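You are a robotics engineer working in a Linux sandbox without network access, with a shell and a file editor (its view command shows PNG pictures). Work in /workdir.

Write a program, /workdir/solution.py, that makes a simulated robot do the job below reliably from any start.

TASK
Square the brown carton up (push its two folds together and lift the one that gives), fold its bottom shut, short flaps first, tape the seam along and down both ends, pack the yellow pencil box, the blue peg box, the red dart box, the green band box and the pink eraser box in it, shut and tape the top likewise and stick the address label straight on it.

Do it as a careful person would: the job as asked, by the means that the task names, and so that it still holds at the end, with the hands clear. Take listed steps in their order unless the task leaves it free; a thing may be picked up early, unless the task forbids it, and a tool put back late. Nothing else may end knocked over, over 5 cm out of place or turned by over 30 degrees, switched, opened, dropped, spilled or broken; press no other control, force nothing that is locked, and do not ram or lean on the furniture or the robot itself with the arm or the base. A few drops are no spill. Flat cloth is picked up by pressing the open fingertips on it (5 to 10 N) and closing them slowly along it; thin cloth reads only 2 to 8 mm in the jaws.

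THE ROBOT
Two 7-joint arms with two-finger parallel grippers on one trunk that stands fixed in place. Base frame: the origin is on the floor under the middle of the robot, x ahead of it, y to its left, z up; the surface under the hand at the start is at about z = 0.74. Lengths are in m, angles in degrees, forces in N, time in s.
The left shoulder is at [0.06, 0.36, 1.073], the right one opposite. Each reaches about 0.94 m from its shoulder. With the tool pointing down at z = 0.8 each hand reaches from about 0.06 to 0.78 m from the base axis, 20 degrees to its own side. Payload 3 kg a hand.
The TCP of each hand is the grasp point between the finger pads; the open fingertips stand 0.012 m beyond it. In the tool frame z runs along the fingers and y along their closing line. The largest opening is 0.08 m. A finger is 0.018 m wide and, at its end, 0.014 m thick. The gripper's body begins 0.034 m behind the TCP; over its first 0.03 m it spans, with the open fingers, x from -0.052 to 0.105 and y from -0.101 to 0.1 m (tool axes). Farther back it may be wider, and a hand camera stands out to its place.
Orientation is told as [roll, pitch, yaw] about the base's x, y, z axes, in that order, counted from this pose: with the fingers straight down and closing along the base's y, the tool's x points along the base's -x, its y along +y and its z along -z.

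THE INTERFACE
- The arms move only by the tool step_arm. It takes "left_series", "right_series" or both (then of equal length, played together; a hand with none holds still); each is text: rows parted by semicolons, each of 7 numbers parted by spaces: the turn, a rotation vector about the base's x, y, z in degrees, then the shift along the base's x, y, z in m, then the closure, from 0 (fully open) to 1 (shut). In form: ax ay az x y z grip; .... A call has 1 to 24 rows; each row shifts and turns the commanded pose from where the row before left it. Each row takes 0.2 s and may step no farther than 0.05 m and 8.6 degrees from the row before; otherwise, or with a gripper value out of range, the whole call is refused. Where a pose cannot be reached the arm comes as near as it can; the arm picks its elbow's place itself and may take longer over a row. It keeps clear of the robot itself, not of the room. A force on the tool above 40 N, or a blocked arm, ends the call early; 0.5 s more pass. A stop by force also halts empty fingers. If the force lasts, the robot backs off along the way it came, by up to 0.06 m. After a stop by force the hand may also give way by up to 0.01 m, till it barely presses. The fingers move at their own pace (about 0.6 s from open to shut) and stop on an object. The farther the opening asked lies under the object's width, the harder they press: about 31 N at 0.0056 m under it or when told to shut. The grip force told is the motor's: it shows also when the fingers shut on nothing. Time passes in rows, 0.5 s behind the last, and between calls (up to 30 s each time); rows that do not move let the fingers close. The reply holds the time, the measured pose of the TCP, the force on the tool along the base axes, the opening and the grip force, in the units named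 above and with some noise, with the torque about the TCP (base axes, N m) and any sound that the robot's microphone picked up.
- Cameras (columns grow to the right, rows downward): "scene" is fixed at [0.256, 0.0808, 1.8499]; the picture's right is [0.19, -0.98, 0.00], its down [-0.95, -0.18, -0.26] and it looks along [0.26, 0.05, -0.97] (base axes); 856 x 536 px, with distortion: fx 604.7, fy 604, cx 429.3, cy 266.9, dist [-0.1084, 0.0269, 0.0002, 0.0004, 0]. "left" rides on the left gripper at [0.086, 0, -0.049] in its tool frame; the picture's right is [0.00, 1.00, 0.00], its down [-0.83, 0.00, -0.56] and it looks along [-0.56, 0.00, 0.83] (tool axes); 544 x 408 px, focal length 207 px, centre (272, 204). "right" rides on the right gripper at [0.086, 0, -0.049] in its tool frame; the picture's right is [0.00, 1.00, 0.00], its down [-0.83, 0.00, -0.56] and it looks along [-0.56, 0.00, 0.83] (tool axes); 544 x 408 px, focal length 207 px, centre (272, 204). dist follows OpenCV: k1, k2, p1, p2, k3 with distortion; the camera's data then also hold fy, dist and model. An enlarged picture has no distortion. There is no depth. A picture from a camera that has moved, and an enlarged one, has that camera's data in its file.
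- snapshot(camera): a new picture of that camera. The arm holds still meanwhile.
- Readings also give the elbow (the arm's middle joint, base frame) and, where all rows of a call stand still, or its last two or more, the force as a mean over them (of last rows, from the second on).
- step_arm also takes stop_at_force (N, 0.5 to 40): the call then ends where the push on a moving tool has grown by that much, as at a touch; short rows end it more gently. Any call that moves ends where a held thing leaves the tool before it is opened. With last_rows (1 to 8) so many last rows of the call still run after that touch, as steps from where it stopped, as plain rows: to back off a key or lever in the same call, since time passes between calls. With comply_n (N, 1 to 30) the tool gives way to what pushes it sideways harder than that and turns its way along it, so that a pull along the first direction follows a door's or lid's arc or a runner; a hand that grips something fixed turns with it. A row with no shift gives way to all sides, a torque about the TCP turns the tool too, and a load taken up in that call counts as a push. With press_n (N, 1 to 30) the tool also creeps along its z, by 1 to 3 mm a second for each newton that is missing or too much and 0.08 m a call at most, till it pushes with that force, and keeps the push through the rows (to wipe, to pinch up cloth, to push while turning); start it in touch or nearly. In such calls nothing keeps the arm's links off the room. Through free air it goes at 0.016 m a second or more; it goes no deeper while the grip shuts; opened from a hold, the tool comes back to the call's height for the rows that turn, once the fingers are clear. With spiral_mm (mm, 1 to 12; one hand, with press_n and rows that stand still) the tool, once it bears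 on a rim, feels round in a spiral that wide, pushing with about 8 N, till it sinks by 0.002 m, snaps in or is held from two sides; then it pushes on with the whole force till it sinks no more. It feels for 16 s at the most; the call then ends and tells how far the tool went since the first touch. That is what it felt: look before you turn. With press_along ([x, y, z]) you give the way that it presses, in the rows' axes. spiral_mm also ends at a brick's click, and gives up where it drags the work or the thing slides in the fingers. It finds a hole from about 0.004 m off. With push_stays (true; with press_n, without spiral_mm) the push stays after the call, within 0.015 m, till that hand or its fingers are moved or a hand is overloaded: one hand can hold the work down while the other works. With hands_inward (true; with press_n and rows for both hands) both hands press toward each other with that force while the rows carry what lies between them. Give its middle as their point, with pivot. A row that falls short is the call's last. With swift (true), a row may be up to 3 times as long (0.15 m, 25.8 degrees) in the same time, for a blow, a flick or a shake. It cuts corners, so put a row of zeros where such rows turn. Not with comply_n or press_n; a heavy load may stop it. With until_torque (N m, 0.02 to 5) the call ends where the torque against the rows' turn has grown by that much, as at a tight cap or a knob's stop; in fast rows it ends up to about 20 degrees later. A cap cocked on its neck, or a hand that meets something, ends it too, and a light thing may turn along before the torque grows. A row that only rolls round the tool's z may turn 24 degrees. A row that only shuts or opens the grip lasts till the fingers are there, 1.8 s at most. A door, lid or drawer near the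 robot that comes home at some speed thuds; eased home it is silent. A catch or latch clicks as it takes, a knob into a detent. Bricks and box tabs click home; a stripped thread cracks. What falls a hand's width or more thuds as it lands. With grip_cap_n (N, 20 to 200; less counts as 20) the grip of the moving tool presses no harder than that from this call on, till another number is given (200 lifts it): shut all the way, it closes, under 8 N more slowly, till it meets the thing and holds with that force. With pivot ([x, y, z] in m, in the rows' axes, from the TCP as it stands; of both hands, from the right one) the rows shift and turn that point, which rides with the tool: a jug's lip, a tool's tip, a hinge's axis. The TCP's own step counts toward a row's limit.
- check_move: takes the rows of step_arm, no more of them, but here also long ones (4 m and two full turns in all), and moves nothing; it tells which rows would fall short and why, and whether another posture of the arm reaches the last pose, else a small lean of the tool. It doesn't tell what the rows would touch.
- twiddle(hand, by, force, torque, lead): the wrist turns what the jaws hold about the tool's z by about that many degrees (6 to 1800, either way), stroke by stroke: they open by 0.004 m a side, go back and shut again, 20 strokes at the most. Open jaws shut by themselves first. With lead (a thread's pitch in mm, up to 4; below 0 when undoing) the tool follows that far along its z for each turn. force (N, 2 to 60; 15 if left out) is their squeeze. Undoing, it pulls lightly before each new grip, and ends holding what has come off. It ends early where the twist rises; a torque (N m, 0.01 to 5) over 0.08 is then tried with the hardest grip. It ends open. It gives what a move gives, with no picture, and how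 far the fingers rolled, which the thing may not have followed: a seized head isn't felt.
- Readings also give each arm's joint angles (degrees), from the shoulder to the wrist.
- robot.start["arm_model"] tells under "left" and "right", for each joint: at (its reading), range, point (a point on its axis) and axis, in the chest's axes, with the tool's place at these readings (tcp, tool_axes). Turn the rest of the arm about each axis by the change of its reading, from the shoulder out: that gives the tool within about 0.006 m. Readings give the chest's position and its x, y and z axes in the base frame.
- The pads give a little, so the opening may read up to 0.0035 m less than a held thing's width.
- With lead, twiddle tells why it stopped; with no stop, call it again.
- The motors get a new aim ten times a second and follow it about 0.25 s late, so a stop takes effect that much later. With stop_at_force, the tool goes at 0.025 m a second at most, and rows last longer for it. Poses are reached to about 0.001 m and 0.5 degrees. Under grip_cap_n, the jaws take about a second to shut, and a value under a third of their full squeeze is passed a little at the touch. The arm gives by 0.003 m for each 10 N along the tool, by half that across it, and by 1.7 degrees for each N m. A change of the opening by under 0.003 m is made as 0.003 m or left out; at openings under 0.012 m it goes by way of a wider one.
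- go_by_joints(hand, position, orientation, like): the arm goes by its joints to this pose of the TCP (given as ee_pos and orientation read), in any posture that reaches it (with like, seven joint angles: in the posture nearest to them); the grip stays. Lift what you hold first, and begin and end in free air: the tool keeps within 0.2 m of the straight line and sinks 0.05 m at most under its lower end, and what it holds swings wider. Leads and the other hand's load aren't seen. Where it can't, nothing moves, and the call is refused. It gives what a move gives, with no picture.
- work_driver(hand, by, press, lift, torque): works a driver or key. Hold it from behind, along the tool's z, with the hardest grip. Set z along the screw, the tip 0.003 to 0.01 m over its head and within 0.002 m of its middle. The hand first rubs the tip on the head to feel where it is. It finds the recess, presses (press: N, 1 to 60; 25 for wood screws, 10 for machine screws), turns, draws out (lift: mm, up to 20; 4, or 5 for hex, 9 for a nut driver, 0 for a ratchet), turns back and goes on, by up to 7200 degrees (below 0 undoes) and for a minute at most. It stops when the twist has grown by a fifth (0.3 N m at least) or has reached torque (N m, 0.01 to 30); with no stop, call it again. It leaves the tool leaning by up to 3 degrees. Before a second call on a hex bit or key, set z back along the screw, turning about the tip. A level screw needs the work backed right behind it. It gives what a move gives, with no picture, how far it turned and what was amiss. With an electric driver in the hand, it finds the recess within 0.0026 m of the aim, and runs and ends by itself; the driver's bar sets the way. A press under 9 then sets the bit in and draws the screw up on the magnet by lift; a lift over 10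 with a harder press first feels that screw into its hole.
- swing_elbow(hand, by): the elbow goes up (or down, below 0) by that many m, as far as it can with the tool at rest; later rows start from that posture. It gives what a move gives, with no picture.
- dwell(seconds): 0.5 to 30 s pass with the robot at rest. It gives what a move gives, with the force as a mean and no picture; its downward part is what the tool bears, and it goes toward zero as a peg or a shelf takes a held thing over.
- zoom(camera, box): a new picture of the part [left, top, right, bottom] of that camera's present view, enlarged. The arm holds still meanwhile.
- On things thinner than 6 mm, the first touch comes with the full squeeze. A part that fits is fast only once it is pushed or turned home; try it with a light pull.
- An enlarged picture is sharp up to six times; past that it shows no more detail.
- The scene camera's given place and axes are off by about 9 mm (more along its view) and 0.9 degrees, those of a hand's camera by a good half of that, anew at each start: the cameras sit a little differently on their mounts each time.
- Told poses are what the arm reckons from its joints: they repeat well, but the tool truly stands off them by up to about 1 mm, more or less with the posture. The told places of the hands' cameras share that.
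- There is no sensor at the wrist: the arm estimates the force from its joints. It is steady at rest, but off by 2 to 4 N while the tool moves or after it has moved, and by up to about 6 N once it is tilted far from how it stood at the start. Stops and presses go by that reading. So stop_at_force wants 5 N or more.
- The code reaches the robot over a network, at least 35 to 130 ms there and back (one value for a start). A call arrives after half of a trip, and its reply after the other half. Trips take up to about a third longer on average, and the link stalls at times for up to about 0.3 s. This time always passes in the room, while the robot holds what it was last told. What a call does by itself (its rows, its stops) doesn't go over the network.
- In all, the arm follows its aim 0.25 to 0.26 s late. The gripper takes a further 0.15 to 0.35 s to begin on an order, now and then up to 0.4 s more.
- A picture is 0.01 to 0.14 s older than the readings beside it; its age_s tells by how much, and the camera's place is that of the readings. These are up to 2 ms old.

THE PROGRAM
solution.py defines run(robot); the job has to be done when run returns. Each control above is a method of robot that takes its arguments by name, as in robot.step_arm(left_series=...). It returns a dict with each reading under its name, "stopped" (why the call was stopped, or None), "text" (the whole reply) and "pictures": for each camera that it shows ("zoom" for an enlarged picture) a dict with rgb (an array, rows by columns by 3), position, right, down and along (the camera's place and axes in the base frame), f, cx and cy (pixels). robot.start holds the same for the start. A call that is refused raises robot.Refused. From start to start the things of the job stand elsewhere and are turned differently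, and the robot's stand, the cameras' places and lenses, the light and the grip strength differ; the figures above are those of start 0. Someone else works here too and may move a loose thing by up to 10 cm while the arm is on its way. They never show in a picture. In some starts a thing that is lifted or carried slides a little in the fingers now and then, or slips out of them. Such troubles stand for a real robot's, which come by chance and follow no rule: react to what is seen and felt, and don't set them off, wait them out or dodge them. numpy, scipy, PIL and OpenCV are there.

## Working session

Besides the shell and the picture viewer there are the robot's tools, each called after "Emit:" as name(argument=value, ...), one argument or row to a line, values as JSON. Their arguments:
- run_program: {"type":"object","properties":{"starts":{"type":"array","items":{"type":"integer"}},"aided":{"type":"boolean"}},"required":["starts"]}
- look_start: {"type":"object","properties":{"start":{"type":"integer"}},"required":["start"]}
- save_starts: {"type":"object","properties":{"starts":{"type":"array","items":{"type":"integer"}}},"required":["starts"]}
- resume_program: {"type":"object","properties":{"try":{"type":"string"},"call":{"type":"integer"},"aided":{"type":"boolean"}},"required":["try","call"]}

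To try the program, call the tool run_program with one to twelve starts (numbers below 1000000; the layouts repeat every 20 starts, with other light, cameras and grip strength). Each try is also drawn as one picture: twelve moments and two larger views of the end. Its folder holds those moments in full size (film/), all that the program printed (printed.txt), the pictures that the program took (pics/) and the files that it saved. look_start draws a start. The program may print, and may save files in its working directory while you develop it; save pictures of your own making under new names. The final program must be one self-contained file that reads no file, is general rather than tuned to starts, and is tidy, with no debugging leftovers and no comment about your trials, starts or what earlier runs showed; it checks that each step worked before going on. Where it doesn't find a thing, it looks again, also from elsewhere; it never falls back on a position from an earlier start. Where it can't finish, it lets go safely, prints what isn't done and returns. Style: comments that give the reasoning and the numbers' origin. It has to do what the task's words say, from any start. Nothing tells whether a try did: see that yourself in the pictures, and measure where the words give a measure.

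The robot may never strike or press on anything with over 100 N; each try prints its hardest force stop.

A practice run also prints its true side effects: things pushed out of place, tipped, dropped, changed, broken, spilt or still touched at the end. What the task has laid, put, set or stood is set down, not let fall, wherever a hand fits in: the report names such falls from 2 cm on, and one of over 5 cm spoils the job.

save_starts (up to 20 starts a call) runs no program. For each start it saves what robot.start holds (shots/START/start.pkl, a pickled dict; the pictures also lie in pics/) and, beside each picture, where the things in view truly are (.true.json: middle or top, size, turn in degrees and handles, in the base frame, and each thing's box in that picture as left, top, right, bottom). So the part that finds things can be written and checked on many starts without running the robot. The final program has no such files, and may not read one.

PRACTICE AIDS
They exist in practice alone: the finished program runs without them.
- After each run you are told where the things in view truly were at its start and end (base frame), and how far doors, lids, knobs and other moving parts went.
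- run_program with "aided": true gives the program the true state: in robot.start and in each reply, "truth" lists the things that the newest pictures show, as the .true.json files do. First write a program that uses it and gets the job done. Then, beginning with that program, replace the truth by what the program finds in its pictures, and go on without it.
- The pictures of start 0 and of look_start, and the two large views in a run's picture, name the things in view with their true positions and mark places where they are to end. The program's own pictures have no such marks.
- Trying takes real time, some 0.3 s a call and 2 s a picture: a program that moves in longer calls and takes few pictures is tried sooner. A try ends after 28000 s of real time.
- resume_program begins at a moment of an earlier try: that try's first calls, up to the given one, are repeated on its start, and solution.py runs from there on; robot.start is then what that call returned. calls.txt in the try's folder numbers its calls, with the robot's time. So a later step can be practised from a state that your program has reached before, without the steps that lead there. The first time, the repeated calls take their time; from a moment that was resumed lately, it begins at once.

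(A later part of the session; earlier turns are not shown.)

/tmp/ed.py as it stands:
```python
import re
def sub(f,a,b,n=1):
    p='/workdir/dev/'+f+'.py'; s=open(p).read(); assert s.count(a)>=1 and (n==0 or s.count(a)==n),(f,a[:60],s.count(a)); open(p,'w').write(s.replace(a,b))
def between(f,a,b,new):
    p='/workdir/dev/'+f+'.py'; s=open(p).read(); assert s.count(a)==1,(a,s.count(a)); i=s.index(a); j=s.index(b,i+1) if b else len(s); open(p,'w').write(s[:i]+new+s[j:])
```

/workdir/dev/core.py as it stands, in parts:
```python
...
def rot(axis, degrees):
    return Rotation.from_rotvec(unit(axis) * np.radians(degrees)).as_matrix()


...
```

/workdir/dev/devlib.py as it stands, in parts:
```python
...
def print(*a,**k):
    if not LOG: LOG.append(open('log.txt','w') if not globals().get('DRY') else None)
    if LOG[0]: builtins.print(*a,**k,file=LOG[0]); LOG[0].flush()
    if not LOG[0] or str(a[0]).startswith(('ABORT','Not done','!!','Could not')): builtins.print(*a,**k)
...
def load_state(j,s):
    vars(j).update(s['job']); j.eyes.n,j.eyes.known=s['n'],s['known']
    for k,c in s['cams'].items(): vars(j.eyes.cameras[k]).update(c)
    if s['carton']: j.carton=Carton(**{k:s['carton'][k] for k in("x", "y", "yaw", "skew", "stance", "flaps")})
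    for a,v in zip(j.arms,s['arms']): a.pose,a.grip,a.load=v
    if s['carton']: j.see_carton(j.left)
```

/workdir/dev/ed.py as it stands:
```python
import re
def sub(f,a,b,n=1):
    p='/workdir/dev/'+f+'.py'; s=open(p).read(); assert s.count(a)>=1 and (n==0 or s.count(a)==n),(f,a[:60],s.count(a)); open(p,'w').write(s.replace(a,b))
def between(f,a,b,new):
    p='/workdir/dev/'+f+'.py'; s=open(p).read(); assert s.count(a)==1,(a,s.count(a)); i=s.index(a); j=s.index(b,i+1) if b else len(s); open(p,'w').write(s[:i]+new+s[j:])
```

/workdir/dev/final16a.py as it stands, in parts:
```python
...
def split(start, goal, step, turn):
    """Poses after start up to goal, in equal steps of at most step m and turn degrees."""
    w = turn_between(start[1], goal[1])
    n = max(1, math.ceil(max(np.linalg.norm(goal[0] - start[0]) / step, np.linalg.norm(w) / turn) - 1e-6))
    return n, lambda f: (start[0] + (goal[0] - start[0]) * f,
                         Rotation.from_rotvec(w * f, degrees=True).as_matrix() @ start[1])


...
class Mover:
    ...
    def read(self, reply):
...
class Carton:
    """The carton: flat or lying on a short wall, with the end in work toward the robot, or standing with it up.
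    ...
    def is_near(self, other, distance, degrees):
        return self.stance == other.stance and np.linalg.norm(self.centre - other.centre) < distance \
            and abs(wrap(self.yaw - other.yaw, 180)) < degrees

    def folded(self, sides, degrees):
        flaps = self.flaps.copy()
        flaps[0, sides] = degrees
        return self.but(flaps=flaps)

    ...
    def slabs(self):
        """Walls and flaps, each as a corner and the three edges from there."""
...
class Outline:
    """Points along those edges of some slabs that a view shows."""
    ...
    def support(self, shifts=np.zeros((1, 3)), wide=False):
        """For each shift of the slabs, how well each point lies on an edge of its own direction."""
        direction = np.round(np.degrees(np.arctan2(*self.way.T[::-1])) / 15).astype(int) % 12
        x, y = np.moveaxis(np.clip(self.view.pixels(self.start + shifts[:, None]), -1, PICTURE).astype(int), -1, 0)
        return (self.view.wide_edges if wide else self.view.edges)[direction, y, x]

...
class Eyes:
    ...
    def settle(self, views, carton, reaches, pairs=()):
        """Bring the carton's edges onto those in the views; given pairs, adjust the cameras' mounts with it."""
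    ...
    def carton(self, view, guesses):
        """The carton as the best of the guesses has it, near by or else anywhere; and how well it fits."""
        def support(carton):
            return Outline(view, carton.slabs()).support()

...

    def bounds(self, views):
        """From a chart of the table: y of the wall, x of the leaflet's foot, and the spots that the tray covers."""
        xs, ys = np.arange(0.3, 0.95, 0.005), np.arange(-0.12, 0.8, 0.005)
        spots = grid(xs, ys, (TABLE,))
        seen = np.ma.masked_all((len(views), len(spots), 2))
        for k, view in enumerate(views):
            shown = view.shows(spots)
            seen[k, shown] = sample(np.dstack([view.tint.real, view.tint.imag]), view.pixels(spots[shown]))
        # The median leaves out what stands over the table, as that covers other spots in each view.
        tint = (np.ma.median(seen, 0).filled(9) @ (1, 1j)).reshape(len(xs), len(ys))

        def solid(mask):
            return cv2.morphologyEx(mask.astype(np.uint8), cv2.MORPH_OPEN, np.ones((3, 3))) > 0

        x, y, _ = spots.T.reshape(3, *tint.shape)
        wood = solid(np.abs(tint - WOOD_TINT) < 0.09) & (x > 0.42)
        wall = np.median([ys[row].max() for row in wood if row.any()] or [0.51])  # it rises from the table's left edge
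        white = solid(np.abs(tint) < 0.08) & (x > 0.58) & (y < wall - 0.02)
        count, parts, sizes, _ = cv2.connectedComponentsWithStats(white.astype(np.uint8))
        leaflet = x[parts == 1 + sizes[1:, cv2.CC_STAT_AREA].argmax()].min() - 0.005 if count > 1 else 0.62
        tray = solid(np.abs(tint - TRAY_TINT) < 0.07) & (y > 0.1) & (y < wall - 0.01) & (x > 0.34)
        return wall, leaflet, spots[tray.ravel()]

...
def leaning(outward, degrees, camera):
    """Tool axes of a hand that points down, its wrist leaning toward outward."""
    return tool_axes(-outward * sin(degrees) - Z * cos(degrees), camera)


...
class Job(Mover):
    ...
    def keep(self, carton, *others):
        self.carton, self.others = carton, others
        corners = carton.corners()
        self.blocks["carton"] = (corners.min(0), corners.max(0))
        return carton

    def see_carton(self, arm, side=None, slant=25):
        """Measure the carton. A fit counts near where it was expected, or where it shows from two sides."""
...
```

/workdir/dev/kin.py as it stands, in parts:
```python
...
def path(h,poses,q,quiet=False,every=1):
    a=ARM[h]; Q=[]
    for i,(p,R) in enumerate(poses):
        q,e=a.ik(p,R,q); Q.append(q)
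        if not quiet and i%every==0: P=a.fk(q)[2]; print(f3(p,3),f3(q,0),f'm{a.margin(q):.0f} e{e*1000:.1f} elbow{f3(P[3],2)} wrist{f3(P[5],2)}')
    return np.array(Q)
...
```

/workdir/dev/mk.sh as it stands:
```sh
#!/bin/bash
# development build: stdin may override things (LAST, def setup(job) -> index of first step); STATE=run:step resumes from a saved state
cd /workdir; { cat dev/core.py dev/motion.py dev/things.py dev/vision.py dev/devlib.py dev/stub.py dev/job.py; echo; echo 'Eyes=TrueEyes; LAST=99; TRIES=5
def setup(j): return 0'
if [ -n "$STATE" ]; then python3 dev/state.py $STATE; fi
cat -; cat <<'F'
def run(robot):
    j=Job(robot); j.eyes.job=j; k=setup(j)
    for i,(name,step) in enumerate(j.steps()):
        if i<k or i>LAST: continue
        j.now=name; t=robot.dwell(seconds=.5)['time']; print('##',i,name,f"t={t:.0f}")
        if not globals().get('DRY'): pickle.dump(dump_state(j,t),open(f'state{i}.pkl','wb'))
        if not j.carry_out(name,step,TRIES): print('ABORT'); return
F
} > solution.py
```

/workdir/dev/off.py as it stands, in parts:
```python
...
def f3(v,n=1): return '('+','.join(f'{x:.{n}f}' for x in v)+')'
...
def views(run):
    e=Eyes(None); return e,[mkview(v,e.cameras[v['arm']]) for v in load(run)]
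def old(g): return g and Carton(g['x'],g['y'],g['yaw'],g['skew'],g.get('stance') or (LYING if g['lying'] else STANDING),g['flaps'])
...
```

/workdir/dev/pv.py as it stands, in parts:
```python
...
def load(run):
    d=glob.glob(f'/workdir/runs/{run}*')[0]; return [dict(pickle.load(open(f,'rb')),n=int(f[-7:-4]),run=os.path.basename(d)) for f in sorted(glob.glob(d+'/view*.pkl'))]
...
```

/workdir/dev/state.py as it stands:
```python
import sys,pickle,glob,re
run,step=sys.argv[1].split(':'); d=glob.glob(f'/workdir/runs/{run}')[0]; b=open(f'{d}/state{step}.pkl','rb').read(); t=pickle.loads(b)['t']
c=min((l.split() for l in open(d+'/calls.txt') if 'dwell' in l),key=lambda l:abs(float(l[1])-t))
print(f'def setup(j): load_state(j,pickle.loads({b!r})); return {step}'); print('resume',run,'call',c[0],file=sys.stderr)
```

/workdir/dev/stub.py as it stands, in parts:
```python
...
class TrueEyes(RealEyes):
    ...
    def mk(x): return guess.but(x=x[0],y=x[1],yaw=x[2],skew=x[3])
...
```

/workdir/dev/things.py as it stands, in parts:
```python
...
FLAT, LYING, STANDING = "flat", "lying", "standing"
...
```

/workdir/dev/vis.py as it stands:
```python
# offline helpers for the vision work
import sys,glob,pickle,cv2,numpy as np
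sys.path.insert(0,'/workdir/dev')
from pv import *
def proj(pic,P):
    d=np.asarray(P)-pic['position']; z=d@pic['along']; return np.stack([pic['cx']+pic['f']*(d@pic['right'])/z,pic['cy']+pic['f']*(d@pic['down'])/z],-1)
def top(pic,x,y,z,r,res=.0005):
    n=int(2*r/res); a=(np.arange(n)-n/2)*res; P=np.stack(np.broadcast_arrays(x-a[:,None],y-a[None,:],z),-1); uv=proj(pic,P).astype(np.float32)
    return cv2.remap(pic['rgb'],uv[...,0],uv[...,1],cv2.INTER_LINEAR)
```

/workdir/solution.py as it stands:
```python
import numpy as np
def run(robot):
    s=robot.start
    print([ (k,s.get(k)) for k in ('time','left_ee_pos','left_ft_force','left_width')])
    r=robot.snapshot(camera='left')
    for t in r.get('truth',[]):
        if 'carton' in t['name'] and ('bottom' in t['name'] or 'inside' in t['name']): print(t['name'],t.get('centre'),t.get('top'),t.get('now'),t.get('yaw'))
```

```bash
cd /workdir; cp solution.py /tmp/probe_was.py; sed -n 1211,1217p dev/final16a.py; sed -n 1499,1516p dev/final16a.py; sed -n 1649,1680p dev/final16a.py; sed -n 1732,1759p dev/final16a.py; grep -n "class Outline" -A62 dev/vision.py; grep -n "^SURE\|^CHANCE\|^LIKELY\|SURE, " dev/vision.py; sed -n 60,80p dev/stub.py; ls dev
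```

```text
    def square(self):
        if self.carton.skew > 45:
            self.open_tube(self.align_flat())
            self.park(self.right)
            if self.see_carton(self.left).skew > 45:
                raise Failed("the carton has sprung back")

    def tape(self):
        """Roll one strip up the far end, along the seam and down the near end, and cut it there."""
        left, right = self.left, self.right
        if self.gun_home:  # it has slipped: if it leans on something now, it is first laid back in its place
            self.park(left)
            if self.find_gun()[2][2] < 1:
                self.take_gun()
                self.put_back(right)
        self.hold_shut()
        unheld = self.carton  # its flaps stand ajar, unless a faulty strip keeps them down already
        self.keep(unheld.folded([0, 1, 2, 3], 90), unheld)
        carton = self.see_carton(right, unit(unheld.n - 0.6 * unheld.s), 45)
        self.keep(carton, carton.but(flaps=unheld.flaps))
        if carton.flaps[0].min() < 80 or self.eyes.gapes(self.carton_view, carton):
            raise Failed("a flap has slipped past the finger that holds it down")
        top, s, n = carton.top, carton.s, carton.n
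        longer = 0.0  # by so much the gun is felt to stand farther out of the fingers than it is seen to

    def reach_box(self, middle, along, size):
        """Go over a box for the plainest grasp that keeps off wall and carton: (pose, opening, width, twist, shift).

        Beside them the hand must be twisted against the box, or take it near its end; at full
        stretch it must lean.
        """
        options = []
        for quarter in range(4):
            way, width = rot(Z, 90 * quarter) @ along, size[1 - quarter % 2]
            for twist, shift, lean in grid((0, 12, -12, 24, -24, 36, -36), (0, 0.02, -0.02), (0, 20)):
                if span(width, twist) < 0.068 and abs(shift) < size[0] / 3.5:
                    camera, opening = rot(Z, twist) @ way, min(span(width, twist) + 0.018, 0.08)
                    R = leaning(-camera if camera[0] > 0 else camera, lean, camera)
                    # The fingertips stay over the tray's rim, or they would drag the tray as they shut.
                    z = max(middle[2] + size[2] / 2 - 0.006, TRAY_RIM + 0.0015 - lowest_tip(R)[2])
                    pose = (vec(*middle[:2], z) + way * shift, R)
                    cost = abs(twist) / 30 + abs(shift) * 15 + lean / 40 + 0.3 * (quarter % 2) + 0.1 * camera @ (X - Y)
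                    options.append((cost + bool(self.in_the_way(pose, opening)), pose, opening, width, twist, shift))
        for _, pose, *rest in sorted(options, key=lambda option: option[0]):
            hand, radii = pose[0] + LINK_BALLS[-1][:, :3] @ pose[1].T, LINK_BALLS[-1][:, 3]
            off_carton = np.linalg.norm(np.clip(hand, *self.blocks["carton"]) - hand, axis=1)
            way = [raised(pose, 0.08), pose, raised(pose, 0.2)]
            if (np.minimum(self.wall - hand[:, 1], off_carton) - radii).min() > 0.006 and \
                    self.choose(self.left, way)[1].max(initial=0) > 0.2:
                with suppress(NoWay):
                    self.reach(self.left, way)
                    return pose, *rest
        if middle[1] - self.carton.y < 0.2:  # a box that has slipped may lie close by the carton
            self.see_carton(self.left)
            self.stand_up(WORK_Y - 0.11)
        raise Failed("the box lies where the hand cannot take it")

    def pack(self, name):
        if not self.eyes.inside(self.carton_view, self.carton, name):
            self.put_in(name)
        self.stand_up()

    def put_in(self, name):
        """The hand is wider than the carton, so each box is let go as deep in it as the fingers go."""
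        arm, carton = self.left, self.carton
        width, twist, shift = self.take_box(name)

        def drop():
            # A twisted box mostly turns straight in the jaws; their opening (the pads give by 0.0016 m) tells how far.
            twists = np.linspace(0, twist, 7)
            camera = rot(Z, np.interp(arm.width + 0.0016, span(width, twists), twists)) @ -carton.n
            # The hand stands upright, with its body 0.004 m over the flaps, however it leant to take the box.
            return carton.centre + carton.s * BOXES[name][2] - carton.n * shift + Z * (RIM - 0.03), tool_axes(-Z, camera)

        self.reach(arm, [raised(drop(), 0.09), drop()])
        self.line(arm, [raised(drop(), 0.07), drop()], step=0.015)
        arm.carry()
        self.jaws(arm, arm.width + 0.008)
        self.shift(arm, Z * 0.08)
        self.seen[name], carton = carton.centre, self.see_carton(arm)
        if not self.eyes.inside(self.carton_view, carton, name):
            raise Failed(f"the {name} is not in the carton")

    # -------- the label

194:class Outline:
195-    """Points along those edges of some slabs that a view shows."""
196-
197-    def __init__(self, view, slabs, spacing=0.008):
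198-        self.view = view
199-        spots = []
200-        for k, sizes in enumerate(np.linalg.norm(slabs[:, 1:], axis=2)):
201-            for axis in np.flatnonzero(sizes > 0.02):
202-                n = round(sizes[axis] / spacing)
203-                local = np.roll(np.c_[np.repeat((np.arange(n) + 0.5) / n, 4), np.tile([(0, 0), (0, 1), (1, 0), (1, 1)], (n, 1))], axis, 1)
204-                spots.append(np.c_[np.tile((k, axis), (4 * n, 1)), local])
205-        spots = np.concatenate(spots)
206-        self.slab, axis, self.local = spots[:, 0].astype(int), spots[:, 1].astype(int), spots[:, 2:]
207-        points = self.points(slabs)
208-        keep = np.flatnonzero(view.shows(points, slabs))
209-        # Only a step in depth or a sharp bend makes an edge; an unbent crease is just a soft line.
210-        aside = np.cross(points - view.eye()[0], slabs[self.slab, 1 + axis])[keep]
211-        aside *= 0.0003 / np.linalg.norm(aside, axis=1, keepdims=True)
212-        (a, m), (b, n) = (view.cast(points[keep] + k * aside, slabs) for k in (1, -1))
213-        keep = keep[(np.abs(a - b) > 0.003) | (np.abs((m * n).sum(1)) < 0.8)]
214-        self.slab, self.local, self.start = self.slab[keep], self.local[keep], points[keep]
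215-        self.pixels = view.pixels(self.start)
216-        way = view.pixels(self.start + slabs[self.slab, 1 + axis[keep]] * 0.01) - self.pixels
217-        self.way = way / np.linalg.norm(way, axis=1, keepdims=True)
218-        self.normal = self.way[:, ::-1] * (1, -1)
219-
220-    def points(self, slabs):
221-        return slabs[self.slab, 0] + np.einsum("ni,nij->nj", self.local, slabs[self.slab, 1:])
222-
223-    def support(self, shifts=np.zeros((1, 3)), wide=False):
224-        """For each shift of the slabs, how well each point lies on an edge of its own direction."""
225-        direction = np.round(np.degrees(np.arctan2(*self.way.T[::-1])) / 15).astype(int) % 12
226-        x, y = np.moveaxis(np.clip(self.view.pixels(self.start + shifts[:, None]), -1, PICTURE).astype(int), -1, 0)
227-        return (self.view.wide_edges if wide else self.view.edges)[direction, y, x]
228-
229-    def snap(self, reach):
230-        """Find the picture's edge beside each point, up to reach pixels off, and how far it is to be trusted."""
231-        steps = np.arange(-reach - 1, reach + 1.1, 0.5)
232-        across = self.pixels[:, None] + self.normal[:, None] * steps[:, None]
233-        profile = np.mean([sample(self.view.tones, across + self.way[:, None] * d) for d in range(-4, 5)], 0)
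234-        slope = np.linalg.norm(profile[:, 2:] - profile[:, :-2], axis=2) / (profile[..., :1].mean(1) + 20)
235-        before, here, after = slope[:, :-2], slope[:, 1:-1], slope[:, 2:]
236-        clear = np.where((here >= before) & (here > after), here ** 2 / (here ** 2 + FAINT ** 2), 0)
237-        rows = np.arange(len(clear)), (clear * np.exp(-(steps[2:-2] / reach) ** 2)).argmax(1)
238-        rest = (after - before)[rows] / np.maximum(4 * (2 * here - before - after)[rows], 1e-9)
239-        self.found = self.pixels + self.normal * (steps[2:-2][rows[1]] + np.clip(rest, -0.25, 0.25))[:, None]
240-        self.trust = clear[rows]
241-        return self
242-
243-    def misses(self, slabs, mount=None):
244-        return self.trust * ((self.view.pixels(self.points(slabs), mount) - self.found) * self.normal).sum(1)
245-
246-
247-def robust_line(x, y, tolerance):
248-    """Slope and offset of the line that most points lie on, and their share."""
249-    i, j = np.random.default_rng(0).integers(len(x), size=(2, 200))
250-    slopes = (y[i] - y[j]) / (x[i] - x[j] + 1e-9)
251-    near = np.abs(y - y[i, None] - slopes[:, None] * (x - x[i, None])) < tolerance
252-    best = near[near.sum(1).argmax()]
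253-    return np.polyfit(x[best], y[best], 1), best.mean()
254-
255-
256-class Eyes:
12:CHANCE, LIKELY, SURE = 0.35, 0.45, 0.58
    def label(s,v,*a): o=super().label(v,*a); s.save(v,kind='label',answer=o); told(f'label{v.n}',o,true_label(v.T)); return o
    def carton(s,v,gs):
        o,q=super().carton(v,gs); o.quality=q; t=told_carton(o,v.T,gs[0]); s.save(v,kind='carton',guess=vars(gs[0]),answer=t and vars(t),found=vars(o)); return o,q
def true_carton(T,guess):
    obs=[]
    for k,t in T.items():
        lng=k=='brown carton' or k.startswith(('front','back'))
        if k=='brown carton' or k.endswith(' wall'): obs.append((lng,0,np.array(t['centre']),t))
        elif k.endswith(' flap'): obs.append((lng,1,np.array(t['pivot']),t))
    if len(obs)<2: return None
    def pts(c,lng,flap):
        o=[]
        for side in((2,3) if lng else (0,1)):
            m,w,inn,_,cr=c.wall(side); m=m-inn*CARD/2
            o+=[(m+c.u*cr,0,side),(m-c.u*cr,1,side)] if flap else [(m,0,side)]
        return o
    def near(c,o): return min(pts(c,o[0],o[1]),key=lambda q:np.linalg.norm(q[0]-o[2]))
    def mk(x): return guess.but(x=x[0],y=x[1],yaw=x[2],skew=x[3])
    x0=vec(guess.x,guess.y,guess.yaw,guess.skew)
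    def f(x):
        c=mk(x); r=[near(c,o)[0]-o[2] for o in obs]
b.sh
cal.pkl
col.py
core.py
devlib.py
dry.py
dryall.sh
dryjob.py
e.sh
ed.py
fake.py
fallback1.py
fin.sh
final16a.py
head.py
job.py
job_c10.py
job_c11.py
job_c14.py
job_c16.py
keep.py
kin.py
last.py
lay.py
lg.sh
mk.sh
mont.py
motion.py
moved.py
near.py
off.py
pp.py
probe.py
proof.py
pv.py
rect.py
ref.pkl
run.py
st1.py
st2.py
state.py
stub.py
tbox.py
tcal.py
tcart2.py
tcarton.py
tfind.py
tgun.py
thandle.py
things.py
tshut.py
vis.py
vision.py
vision0.py
vision_c10.py
vision_c11.py
xlib.py
```

```bash
cd /workdir; python3 - <<'E'
import glob,os
d='runs/127_start224'
P=sorted([os.path.basename(f)[:-4] for f in glob.glob(d+'/pics/*.png') if not os.path.basename(f).startswith('000')])
C=[l.split() for l in open(d+'/calls.txt') if l.split()[-1] in('zoom','snapshot')]
print(len(P),len(C)); print([(p,c[0]) for p,c in zip(P,C) if 220<int(p[:3])<362])
E
cat dev/tcart2.py; sed -n 80,95p dev/stub.py; ls -d runs/*/ | wc -l; ls runs/*/view*.pkl | wc -l
echo 'LAST=1' | bash dev/mk.sh
```

```text
71 71
[('224_zoom', '191'), ('236_zoom', '202'), ('239_zoom', '205'), ('240_left', '206'), ('244_left', '210'), ('257_zoom', '222'), ('260_zoom', '225'), ('261_left', '226'), ('266_left', '230'), ('278_zoom', '242'), ('281_zoom', '245'), ('283_left', '247'), ('286_zoom', '249'), ('287_zoom', '250'), ('289_zoom', '252'), ('290_left', '253'), ('294_left', '257'), ('306_zoom', '268'), ('309_zoom', '271'), ('310_left', '272'), ('313_left', '275'), ('325_zoom', '287'), ('329_zoom', '290'), ('330_left', '291'), ('334_left', '295'), ('346_zoom', '307'), ('358_zoom', '318'), ('360_zoom', '320')]
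exec(open('/workdir/dev/off.py').read())
E_=[]
for run in sys.argv[1:]:
    e,V=views(run); t0=time.time(); n=0
    for i,v in enumerate(V):
        r=v.rec
        if r.get('kind')!='carton' or not r.get('answer'): continue
        for k,c in r['cams'].items(): vars(e.cameras[k]).update(c)
        g,t=old(r['guess']),old(r['answer'])
        if g.stance!=t.stance: continue
        o,q=e.carton(v,[g]); n+=1
        if r['arm']=='right': e.gapes(v,o); print('   dark',f'{e.dark:.2f}',f3(t.flaps[0],0),f'{o.yaw-t.yaw:.1f}')
        d=vec((o.x-t.x)*1e3,(o.y-t.y)*1e3,o.yaw-t.yaw,o.skew-t.skew,np.abs(o.flaps[0]-t.flaps[0]).max(),q); E_.append(d)
        if np.hypot(*d[:2])>3 or abs(d[2])>1 or d[4]>8 or q<.58 or 55<t.flaps[0,3]<80: print(run,i+1,r['arm'],r['step'][:15],f3(d,2),f3(o.flaps[0],0))
    print(run,n,f'{(time.time()-t0)/n:.1f}s each')
print('rms',f3(np.sqrt(np.mean(np.square(E_),0)),2))
        c=mk(x); r=[near(c,o)[0]-o[2] for o in obs]
        for o in obs:
            if o[1]: a=np.array(o[3]['axis']); w=c.s if o[0] else c.m; r.append((a*np.sign(a@w)-w)*.05)
        return np.r_[np.ravel(r),(x-x0)*vec(.001,.001,1e-5,1e-5)]
    x=min((least_squares(f,x0+d,x_scale=vec(.01,.01,5,5)) for d in grid((0,-.06,.06),(0,-.06,.06),(0,))@np.eye(3,4)),key=lambda r:r.cost) if np.abs(f(x0)).max()>.02 else least_squares(f,x0,x_scale=vec(.01,.01,5,5))
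    c=mk(x.x); fl=c.flaps.copy()
    for o in obs:
        if o[1]: q=near(c,o); fl[q[1],q[2]]=o[3]['now']
    c=c.but(flaps=fl); c.res=float(np.sqrt(np.mean([np.sum((near(c,o)[0]-o[2])**2) for o in obs])))
    if c.res>.008: print('   carton does not fit',c.res,{k:(t.get('centre'),t.get('now')) for k,t in T.items() if 'wall' in k or k=='brown carton'}); return None
    return c
224
4806
```

Emit:
run_program(
  starts=[224],
  aided=true,
)

```text
start 224: the program ran to its end; ended at 113 s after 50 calls; force stops 0; side effects: none; picture: runs/133_start224/film.png
truly, at the start (base frame, m): brown carton middle [0.434, 0.097, 0.742], turned -90.0 degrees; yellow pencil box middle [0.47, 0.457, 0.754], turned 65.0 degrees; brown carton inside top [0.394, 0.097, 0.813], turned -90.0 degrees; blue peg box middle [0.546, 0.419, 0.76], turned 65.0 degrees; red dart box middle [0.624, 0.386, 0.755], turned 65.0 degrees; green band box middle [0.548, 0.541, 0.761], turned 65.0 degrees; pink eraser box middle [0.638, 0.499, 0.757], turned 65.0 degrees; address label middle [0.487, -0.437, 0.815], turned -61.0 degrees; brown carton back top flap middle [0.515, -0.043, 0.751], turned to 0.0 degrees (shut 90.0, open 0.0); brown carton back wall middle [0.434, -0.043, 0.751], turned to 178.0 degrees (shut 90.0, open 0.0); brown carton back bottom flap middle [0.352, -0.043, 0.751], turned to 0.0 degrees (shut 90.0, open 0.0); red tape gun middle [0.502, -0.217, 0.769], turned -3.0 degrees; brown carton front top flap middle [0.515, 0.097, 0.742], turned to 0.0 degrees (shut 90.0, open 0.0); grey stock tray middle [0.567, 0.464, 0.746], turned 65.0 degrees; brown carton left top flap middle [0.511, 0.127, 0.748], turned to 0.0 degrees (shut 90.0, open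 0.0); brown carton left wall middle [0.434, 0.127, 0.748], turned to 2.0 degrees (shut 90.0, open 0.0)
truly, at the end (base frame, m): brown carton middle [0.469, 0.163, 0.84], turned -91.0 degrees; yellow pencil box middle [0.47, 0.457, 0.754], turned 65.0 degrees; brown carton inside top [0.428, 0.094, 0.858], turned -91.0 degrees; blue peg box middle [0.546, 0.419, 0.76], turned 65.0 degrees; red dart box middle [0.624, 0.386, 0.755], turned 65.0 degrees; green band box middle [0.548, 0.541, 0.761], turned 65.0 degrees; pink eraser box middle [0.638, 0.499, 0.757], turned 65.0 degrees; address label middle [0.487, -0.437, 0.815], turned -61.0 degrees; brown carton left bottom flap middle [0.391, 0.117, 0.939], turned to 0.0 degrees (shut 90.0, open 0.0); brown carton left wall middle [0.468, 0.116, 0.939], turned to 75.5 degrees (shut 90.0, open 0.0); brown carton back bottom flap middle [0.386, 0.02, 0.841], turned to 0.2 degrees (shut 90.0, open 0.0); brown carton front bottom flap middle [0.387, 0.164, 0.84], turned to 0.2 degrees (shut 90.0, open 0.0); brown carton left top flap middle [0.546, 0.115, 0.939], turned to 0.0 degrees (shut 90.0, open 0.0); brown carton back wall middle [0.467, 0.019, 0.841], turned to 104.5 degrees (shut 90.0, open 0.0); label feeder middle [0.51, -0.424, 0.777], turned -61.0 degrees; brown carton right bottom flap middle [0.39, 0.067, 0.742], turned to 0.1 degrees (shut 90.0, open 0.0)
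truly, parts that move: brown carton back top flap turns from 90 (shut) to 0 (open) degrees: 0 at the start, 0 to 0 on the way, 0 at the end; brown carton back wall turns from 90 (shut) to 0 (open) degrees: 178 at the start, 45 to 178 on the way, 104.5 at the end; brown carton back bottom flap turns from 90 (shut) to 0 (open) degrees: 0 at the start, 0 to 0.2 on the way, 0.2 at the end; brown carton front top flap turns from 90 (shut) to 0 (open) degrees: 0 at the start, 0 to 0 on the way, 0 at the end; brown carton left top flap turns from 90 (shut) to 0 (open) degrees: 0 at the start, 0 to 0 on the way, 0 at the end; brown carton left wall turns from 90 (shut) to 0 (open) degrees: 2 at the start, 2 to 135 on the way, 75.5 at the end; brown carton front bottom flap turns from 90 (shut) to 0 (open) degrees: 0 at the start, 0 to 0.2 on the way, 0.2 at the end; brown carton left bottom flap turns from 90 (shut) to 0 (open) degrees: 0 at the start, 0 to 0 on the way, 0 at the end
```

```bash
cd /workdir; cat dev/off.py | head -40; cat > dev/sway.sh <<'F'
#!/bin/bash
# dev build that resumes 127_start224 (call 307 or 202) with the carton standing top up; $1 = first step, stdin = extra code
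cd /workdir; { python3 - <<E
import pickle
s=pickle.load(open('/workdir/runs/133_start224/state1.pkl','rb')); s['carton']=None; s['job']['work_x']=${WX:-.47}
print(f'ST=pickle.loads({pickle.dumps(s)!r})')
E
cat <<E
def setup(j):
    load_state(j,ST)
    for a in j.arms: a.pose=a.measured; a.grip=float(np.clip(1-a.width/.08,0,1))
    j.keep(Carton(.47,.05,-2,0,STANDING,[[0]*4,[90]*4])); j.see_carton(j.left); extra(j); return $1
def extra(j): pass
E
cat -; } | bash dev/mk.sh
F
bash dev/sway.sh 99 <<'E'
def extra(j):
    j.see_carton(j.left); j.see_carton(j.left,rot(Z,20)@-j.carton.n); j.see_carton(j.left,j.carton.s)
E
python3 -c "
import pickle;s=pickle.load(open('/workdir/runs/133_start224/state1.pkl','rb'));print({k:v for k,v in s['job'].items() if k in('work_x','leaflet','wall','feeder','lane')})"
```

```text
# offline: the final code's namespace + saved views
import sys,json,types,time; sys.path.insert(0,'/workdir/dev')
from vis import *
for _f in ('core','things','vision'): exec(compile(open(f'/workdir/dev/{_f}.py').read(),_f+'.py','exec'))
np.set_printoptions(precision=4, suppress=True, linewidth=200)
def f3(v,n=1): return '('+','.join(f'{x:.{n}f}' for x in v)+')'
def mkview(v,cam=None):
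    w=View(types.SimpleNamespace(name=v['arm'],measured=v['pose'],width=v.get('widths',{}).get(v['arm'],.08)),v['pic'],cam or Camera()); w.rec=v; return w
def views(run):
    e=Eyes(None); return e,[mkview(v,e.cameras[v['arm']]) for v in load(run)]
def old(g): return g and Carton(g['x'],g['y'],g['yaw'],g['skew'],g.get('stance') or (LYING if g['lying'] else STANDING),g['flaps'])
def true_flat(T):
    P=[];A=[]
    for k,o in (('brown carton',.07),('back wall',-.07),('left wall',.1),('right wall',-.1)):
        if k in T: P.append((np.array(T[k]['centre'][:2]),o))
    for k,t in T.items():
        if k.endswith('wall'): a=np.array(t['axis'][:2]); A.append(a*np.sign(a[0]))
        if k.endswith('flap'): a=np.array(t['axis'][:2]); a=a*np.sign(a[1]); A.append(vec(a[1],-a[0]))
    if not A or not P: return None
    a=unit(np.mean(A,0)); e=vec(-a[1],a[0]); c=np.mean([p-e*o for p,o in P],0)
    return Carton(*c,np.degrees(np.arctan2(a[1],a[0])),88,FLAT)
def drawn(v,c,k=2,gain=1.2):
    im=cv2.resize(np.clip(v.rgb*gain,0,255).astype(np.uint8),None,fx=k,fy=k,interpolation=cv2.INTER_CUBIC)
    if c is not None:
        o=Outline(v,c if isinstance(c,np.ndarray) else c.slabs()); s=o.support()[0]
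        for p,q in zip(o.pixels,s): cv2.circle(im,tuple((p*k-.5).round().astype(int).tolist()),1,(0,255,0) if q>.45 else (255,0,0),-1)
    return im
RUNS=['080_start0','080_start5','080_start11','080_start13','080_start18','077_start0','077_start2','077_start10','077_start11','077_start13','077_start17','073_start6','073_start2','073_start10']
def calviews(run):
    e,V=views(run); C=pickle.load(open('/workdir/dev/cal.pkl','rb'))[run]
    for k in C: vars(e.cameras[k]).update(C[k])
    return e,V
def refviews(run):
    e,V=calviews(run); x=pickle.load(open('/workdir/dev/ref.pkl','rb'))[run][0]; e.cameras['left'].mount,e.cameras['right'].mount=x[:6],x[6:12]; return e,V
def snapped(v,slabs,k=3,crop=True):
    o=Outline(v,slabs,.008).snap(3); g=200/np.percentile(v.rgb,90)
    im=cv2.resize(np.clip(v.rgb*g,0,255).astype(np.uint8),None,fx=k,fy=k,interpolation=cv2.INTER_CUBIC)
    for p,q,t in zip(o.pixels,o.found,o.trust):
        cv2.circle(im,tuple((p*k-.5).round().astype(int).tolist()),2,(255,0,0),-1)
        if t>.5: cv2.circle(im,tuple((q*k-.5).round().astype(int).tolist()),1,(0,0,255),-1)
{'wall': np.float64(0.6350000000000007), 'leaflet': np.float64(0.6900000000000003), 'work_x': 0.47, 'lane': array([0.47 , 0.079]), 'feeder': (array([ 0.51051551, -0.42341662,  0.815     ]), array([0.87708772, 0.48033023, 0.        ]))}
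```

Emit:
resume_program(
  try="127_start224",
  call=307,
  aided=true,
)

```text
start 224: the program ran to its end; ended at 626 s after 9 calls; force stops 1, the hardest at 45 N; side effects: none; picture: runs/134_start224/film.png
truly, at the start (base frame, m): brown carton middle [0.434, 0.097, 0.742], turned -90.0 degrees; yellow pencil box middle [0.47, 0.457, 0.754], turned 65.0 degrees; brown carton inside top [0.394, 0.097, 0.813], turned -90.0 degrees; blue peg box middle [0.546, 0.419, 0.76], turned 65.0 degrees; red dart box middle [0.624, 0.386, 0.755], turned 65.0 degrees; green band box middle [0.548, 0.541, 0.761], turned 65.0 degrees; pink eraser box middle [0.638, 0.499, 0.757], turned 65.0 degrees; address label middle [0.487, -0.437, 0.815], turned -61.0 degrees; brown carton back top flap middle [0.515, -0.043, 0.751], turned to 0.0 degrees (shut 90.0, open 0.0); brown carton back wall middle [0.434, -0.043, 0.751], turned to 178.0 degrees (shut 90.0, open 0.0); brown carton back bottom flap middle [0.352, -0.043, 0.751], turned to 0.0 degrees (shut 90.0, open 0.0); red tape gun middle [0.502, -0.217, 0.769], turned -3.0 degrees; brown carton front top flap middle [0.515, 0.097, 0.742], turned to 0.0 degrees (shut 90.0, open 0.0); grey stock tray middle [0.567, 0.464, 0.746], turned 65.0 degrees; brown carton left top flap middle [0.511, 0.127, 0.748], turned to 0.0 degrees (shut 90.0, open 0.0); brown carton left wall middle [0.434, 0.127, 0.748], turned to 2.0 degrees (shut 90.0, open 0.0)
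truly, at the end (base frame, m): brown carton middle [0.475, 0.123, 0.788], turned -4.0 degrees; yellow pencil box middle [0.513, 0.046, 0.757], turned 86.0 degrees; brown carton inside top [0.47, 0.051, 0.748], turned -4.0 degrees; blue peg box middle [0.465, 0.048, 0.76], turned 86.0 degrees; red dart box middle [0.42, 0.052, 0.758], turned 86.0 degrees; green band box middle [0.511, 0.044, 0.784], turned -94.0 degrees; pink eraser box middle [0.422, 0.051, 0.782], turned 87.0 degrees; address label middle [0.487, -0.437, 0.815], turned -61.0 degrees; brown carton front top flap middle [0.474, 0.118, 0.869], turned to 7.0 degrees (shut 90.0, open 0.0); brown carton back top flap middle [0.466, -0.023, 0.869], turned to -3.5 degrees (shut 90.0, open 0.0); brown carton left top flap middle [0.369, 0.057, 0.865], turned to 1.2 degrees (shut 90.0, open 0.0); brown carton right top flap middle [0.572, 0.044, 0.865], turned to -0.0 degrees (shut 90.0, open 0.0); brown carton back wall middle [0.466, -0.021, 0.787], turned to 90.4 degrees (shut 90.0, open 0.0); brown carton left wall middle [0.369, 0.058, 0.788], turned to 89.6 degrees (shut 90.0, open 0.0); brown carton right wall middle [0.572, 0.044, 0.788], turned to 89.6 degrees (shut 90.0, open 0.0); brown carton left bottom flap middle [0.404, 0.056, 0.746], turned to 89.7 degrees (shut 90.0, open 0.0)
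truly, parts that move: brown carton back top flap turns from 90 (shut) to 0 (open) degrees: 0 at the start, -17.2 to 0 on the way, -3.5 at the end; brown carton back wall turns from 90 (shut) to 0 (open) degrees: 178 at the start, 90.2 to 178 on the way, 90.4 at the end; brown carton back bottom flap turns from 90 (shut) to 0 (open) degrees: 0 at the start, -0.1 to 90 on the way, 89.8 at the end; brown carton front top flap turns from 90 (shut) to 0 (open) degrees: 0 at the start, 0 to 18.2 on the way, 7 at the end; brown carton left top flap turns from 90 (shut) to 0 (open) degrees: 0 at the start, 0 to 1.3 on the way, 1.2 at the end; brown carton left wall turns from 90 (shut) to 0 (open) degrees: 2 at the start, 2 to 89.7 on the way, 89.6 at the end; brown carton right bottom flap turns from 90 (shut) to 0 (open) degrees: 90.6 at the start, 55.3 to 90.6 on the way, 89.7 at the end; brown carton front bottom flap turns from 90 (shut) to 0 (open) degrees: -0.9 at the start, -0.9 to 90 on the way, 89.9 at the end
```

```bash
cd /workdir; cat runs/134_start224/log.txt; python3 - <<'E'
exec(open('/workdir/dev/ed.py').read())
sub('vision','''    def bounds(self, views):''','''    def long_flaps(self, view, carton):
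        """The carton with the lean of its open long flaps, which a plain fit takes for a shift of the whole."""
        shifts, leans = np.outer(np.linspace(-0.012, 0.012, 25), carton.n), np.arange(-16, 21)

        def scores(leaning):
            return (Outline(view, leaning.slabs()).support(shifts) - CHANCE).sum(1)

        # Each flap gains on its own; a small price for each degree keeps them upright where the edges say little.
        upright = carton.folded([2, 3], 0)
        plain = scores(upright)
        gains = np.array([[scores(upright.folded(side, a)) - plain - 0.2 * abs(a) for a in leans] for side in (2, 3)])
        best = (plain + gains.max(1).sum(0)).argmax()
        x, y, _ = carton.centre + shifts[best]
        return self.settle([view], carton.but(x=x, y=y).folded([2, 3], leans[gains[..., best].argmax(1)]), (2.5, 2))

    def bounds(self, views):''')
E
cat > dev/tlean.py <<'E'
exec(open('/workdir/dev/off.py').read())
import multiprocessing as mp
def one(run):
    e,V=views(run); out=[]
    for i,v in enumerate(V):
        r=v.rec
        if r.get('kind')!='carton' or not r.get('answer') or not r.get('found'): continue
        t,f=old(r['answer']),old(r['found'])
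        if t.stance!=STANDING or f.stance!=STANDING or t.flaps[0,2:].max()>20 or r['found'].get('quality',1)<.45 or not f.is_near(t,.02,5): continue
        if 'pack' in r['step'] and 'pink' not in r['step']: continue
        for k,c in r['cams'].items(): vars(e.cameras[k]).update(c)
        t0=time.time(); o=e.long_flaps(v,f)
        out.append((run,r['n'],r['step'][:14],vec((f.centre-t.centre)@t.n*1e3,(o.centre-t.centre)@t.n*1e3,*t.flaps[0,2:],*f.flaps[0,2:],*o.flaps[0,2:],time.time()-t0)))
    return out
if __name__=='__main__':
    runs=[os.path.basename(d) for p in sys.argv[1:] for d in sorted(glob.glob(f'/workdir/runs/{p}*')) if glob.glob(d+'/view*.pkl')]
    O=sum(mp.Pool(8).map(one,runs),[]); D=np.array([o[3] for o in O]); print(len(runs),len(O))
    for o in O:
        d=o[3]
        if np.abs(d[6:8]-d[2:4]).max()>2.5 or np.abs(d[2:4]).max()>2.5 or d[6:8].max()>2: print(*o[:3],f3(d))
    print('shift rms before/after',f3(np.sqrt((D[:,:2]**2).mean(0)),2),'lean err mean',f3((D[:,6:8]-D[:,2:4]).mean(0),2),'sd',f3((D[:,6:8]-D[:,2:4]).std(0),2),'before',f3((D[:,4:6]-D[:,2:4]).std(0),2),'s',D[:,-1].mean())
E
nproc; OMP_NUM_THREADS=1 timeout 550 python3 dev/tlean.py 134 12 11 2>&1 | tail -40
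```

```text
   standing (0.469,0.049) d(-1,-1) yaw -4.3 skew -0.4 (1,1,-1,3) q0.64 err (-1.2,-2.2) -0.3 0.1 
  !way left (34,-5,1,130,0,56,-59) (30,-5,6,130,1,56,-59)
   standing (0.469,0.049) d(-0,0) yaw -4.2 skew 0.2 (2,0,-1,3) q0.66 err (-1.4,-2.0) -0.2 0.6 
   standing (0.470,0.049) d(1,-0) yaw -4.1 skew 0.0 (2,1,-1,3) q0.65 err (-0.8,-2.1) -0.2 0.4 
  !way left (45,-6,-7,131,-1,56,35) (39,-6,-1,131,-0,56,34)
   standing (0.470,0.049) d(0,0) yaw -4.1 skew -0.3 (1,-1,-2,5) q0.67 err (-0.7,-1.6) -0.1 0.1 
2
28 158
134_start224 9 square the car (2.3,2.1,-3.5,7.0,-1.3,2.6,-1.5,5.8,5.2)
134_start224 10 square the car (2.1,2.0,-3.5,7.0,-1.1,2.9,-1.3,5.7,6.7)
134_start224 11 square the car (2.2,2.1,-3.5,7.0,-1.4,3.1,-1.5,5.9,7.0)
134_start224 12 square the car (1.6,1.7,-3.5,7.0,-2.4,4.7,-2.3,7.5,7.0)
125_start149 14 fold the botto (-0.5,-0.4,0.2,-1.0,0.5,-1.4,0.6,-4.2,6.3)
125_start149 28 stand it top u (-0.5,8.5,-0.1,1.3,1.0,0.9,8.1,-6.9,6.7)
125_start152 13 fold the botto (2.3,2.8,0.1,-1.1,0.8,-1.6,1.3,-4.7,6.7)
125_start152 29 stand it top u (1.7,11.3,0.1,1.3,1.0,1.2,8.5,-7.2,7.5)
125_start152 59 fold the top s (1.9,10.3,0.1,1.5,1.8,0.6,8.4,-6.3,6.6)
125_start155 15 fold the botto (1.6,2.3,-0.4,-1.1,-0.0,-1.7,0.6,-5.1,6.6)
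125_start156 13 fold the botto (-0.6,0.5,0.1,-1.1,-0.5,-0.8,0.5,-4.6,6.8)
125_start157 13 fold the botto (-0.5,-0.2,-0.1,-1.1,0.3,-1.5,0.6,-4.6,6.8)
111_start128 60 fold the top s (1.2,1.2,-0.1,1.5,2.0,0.7,2.0,0.7,7.3)
111_start129 16 fold the botto (1.0,2.5,0.0,-1.3,0.3,-1.5,1.5,-5.8,7.5)
111_start129 30 stand it top u (0.6,10.7,0.0,0.6,0.2,1.3,8.2,-7.7,6.7)
111_start130 13 fold the botto (0.6,1.0,-0.0,-1.1,0.5,-1.3,0.7,-4.3,7.2)
111_start131 70 pack the pink  (1.1,10.7,0.2,0.8,0.9,0.3,8.5,-8.8,7.4)
111_start131 72 fold the top s (1.0,12.1,0.2,1.3,1.3,0.7,9.9,-8.4,7.9)
111_start132 16 fold the botto (0.5,1.9,0.1,-1.1,0.5,-1.6,1.7,-5.7,7.3)
111_start132 32 stand it top u (0.4,10.7,0.2,0.9,0.4,1.3,8.5,-7.9,6.6)
111_start133 16 fold the botto (-0.2,1.0,-0.0,-1.2,-0.1,-1.4,0.9,-5.2,7.8)
111_start134 14 fold the botto (-0.3,0.4,0.2,-1.1,0.3,-1.4,0.9,-4.6,7.4)
111_start134 67 pack the pink  (-0.5,9.9,0.1,0.8,1.0,0.3,9.2,-8.0,7.3)
111_start135 13 fold the botto (1.0,2.1,0.2,-1.1,0.4,-1.5,1.3,-5.1,7.4)
114_start139 15 fold the botto (-3.8,-2.8,0.2,-1.2,-0.6,-0.8,0.3,-4.3,6.7)
119_start146 35 stand it top u (-0.7,9.0,0.4,1.3,-0.7,1.0,7.1,-6.7,7.1)
119_start159 14 fold the botto (1.7,2.4,-0.1,-1.0,0.0,-1.1,0.6,-4.4,6.9)
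119_start164 13 fold the botto (1.3,1.1,0.3,-1.1,0.5,-1.0,0.3,-4.9,7.0)
shift rms before/after (1.27,2.80) lean err mean (1.20,-1.35) sd (1.85,2.02) before (0.60,0.76) s 6.799944865552685
```

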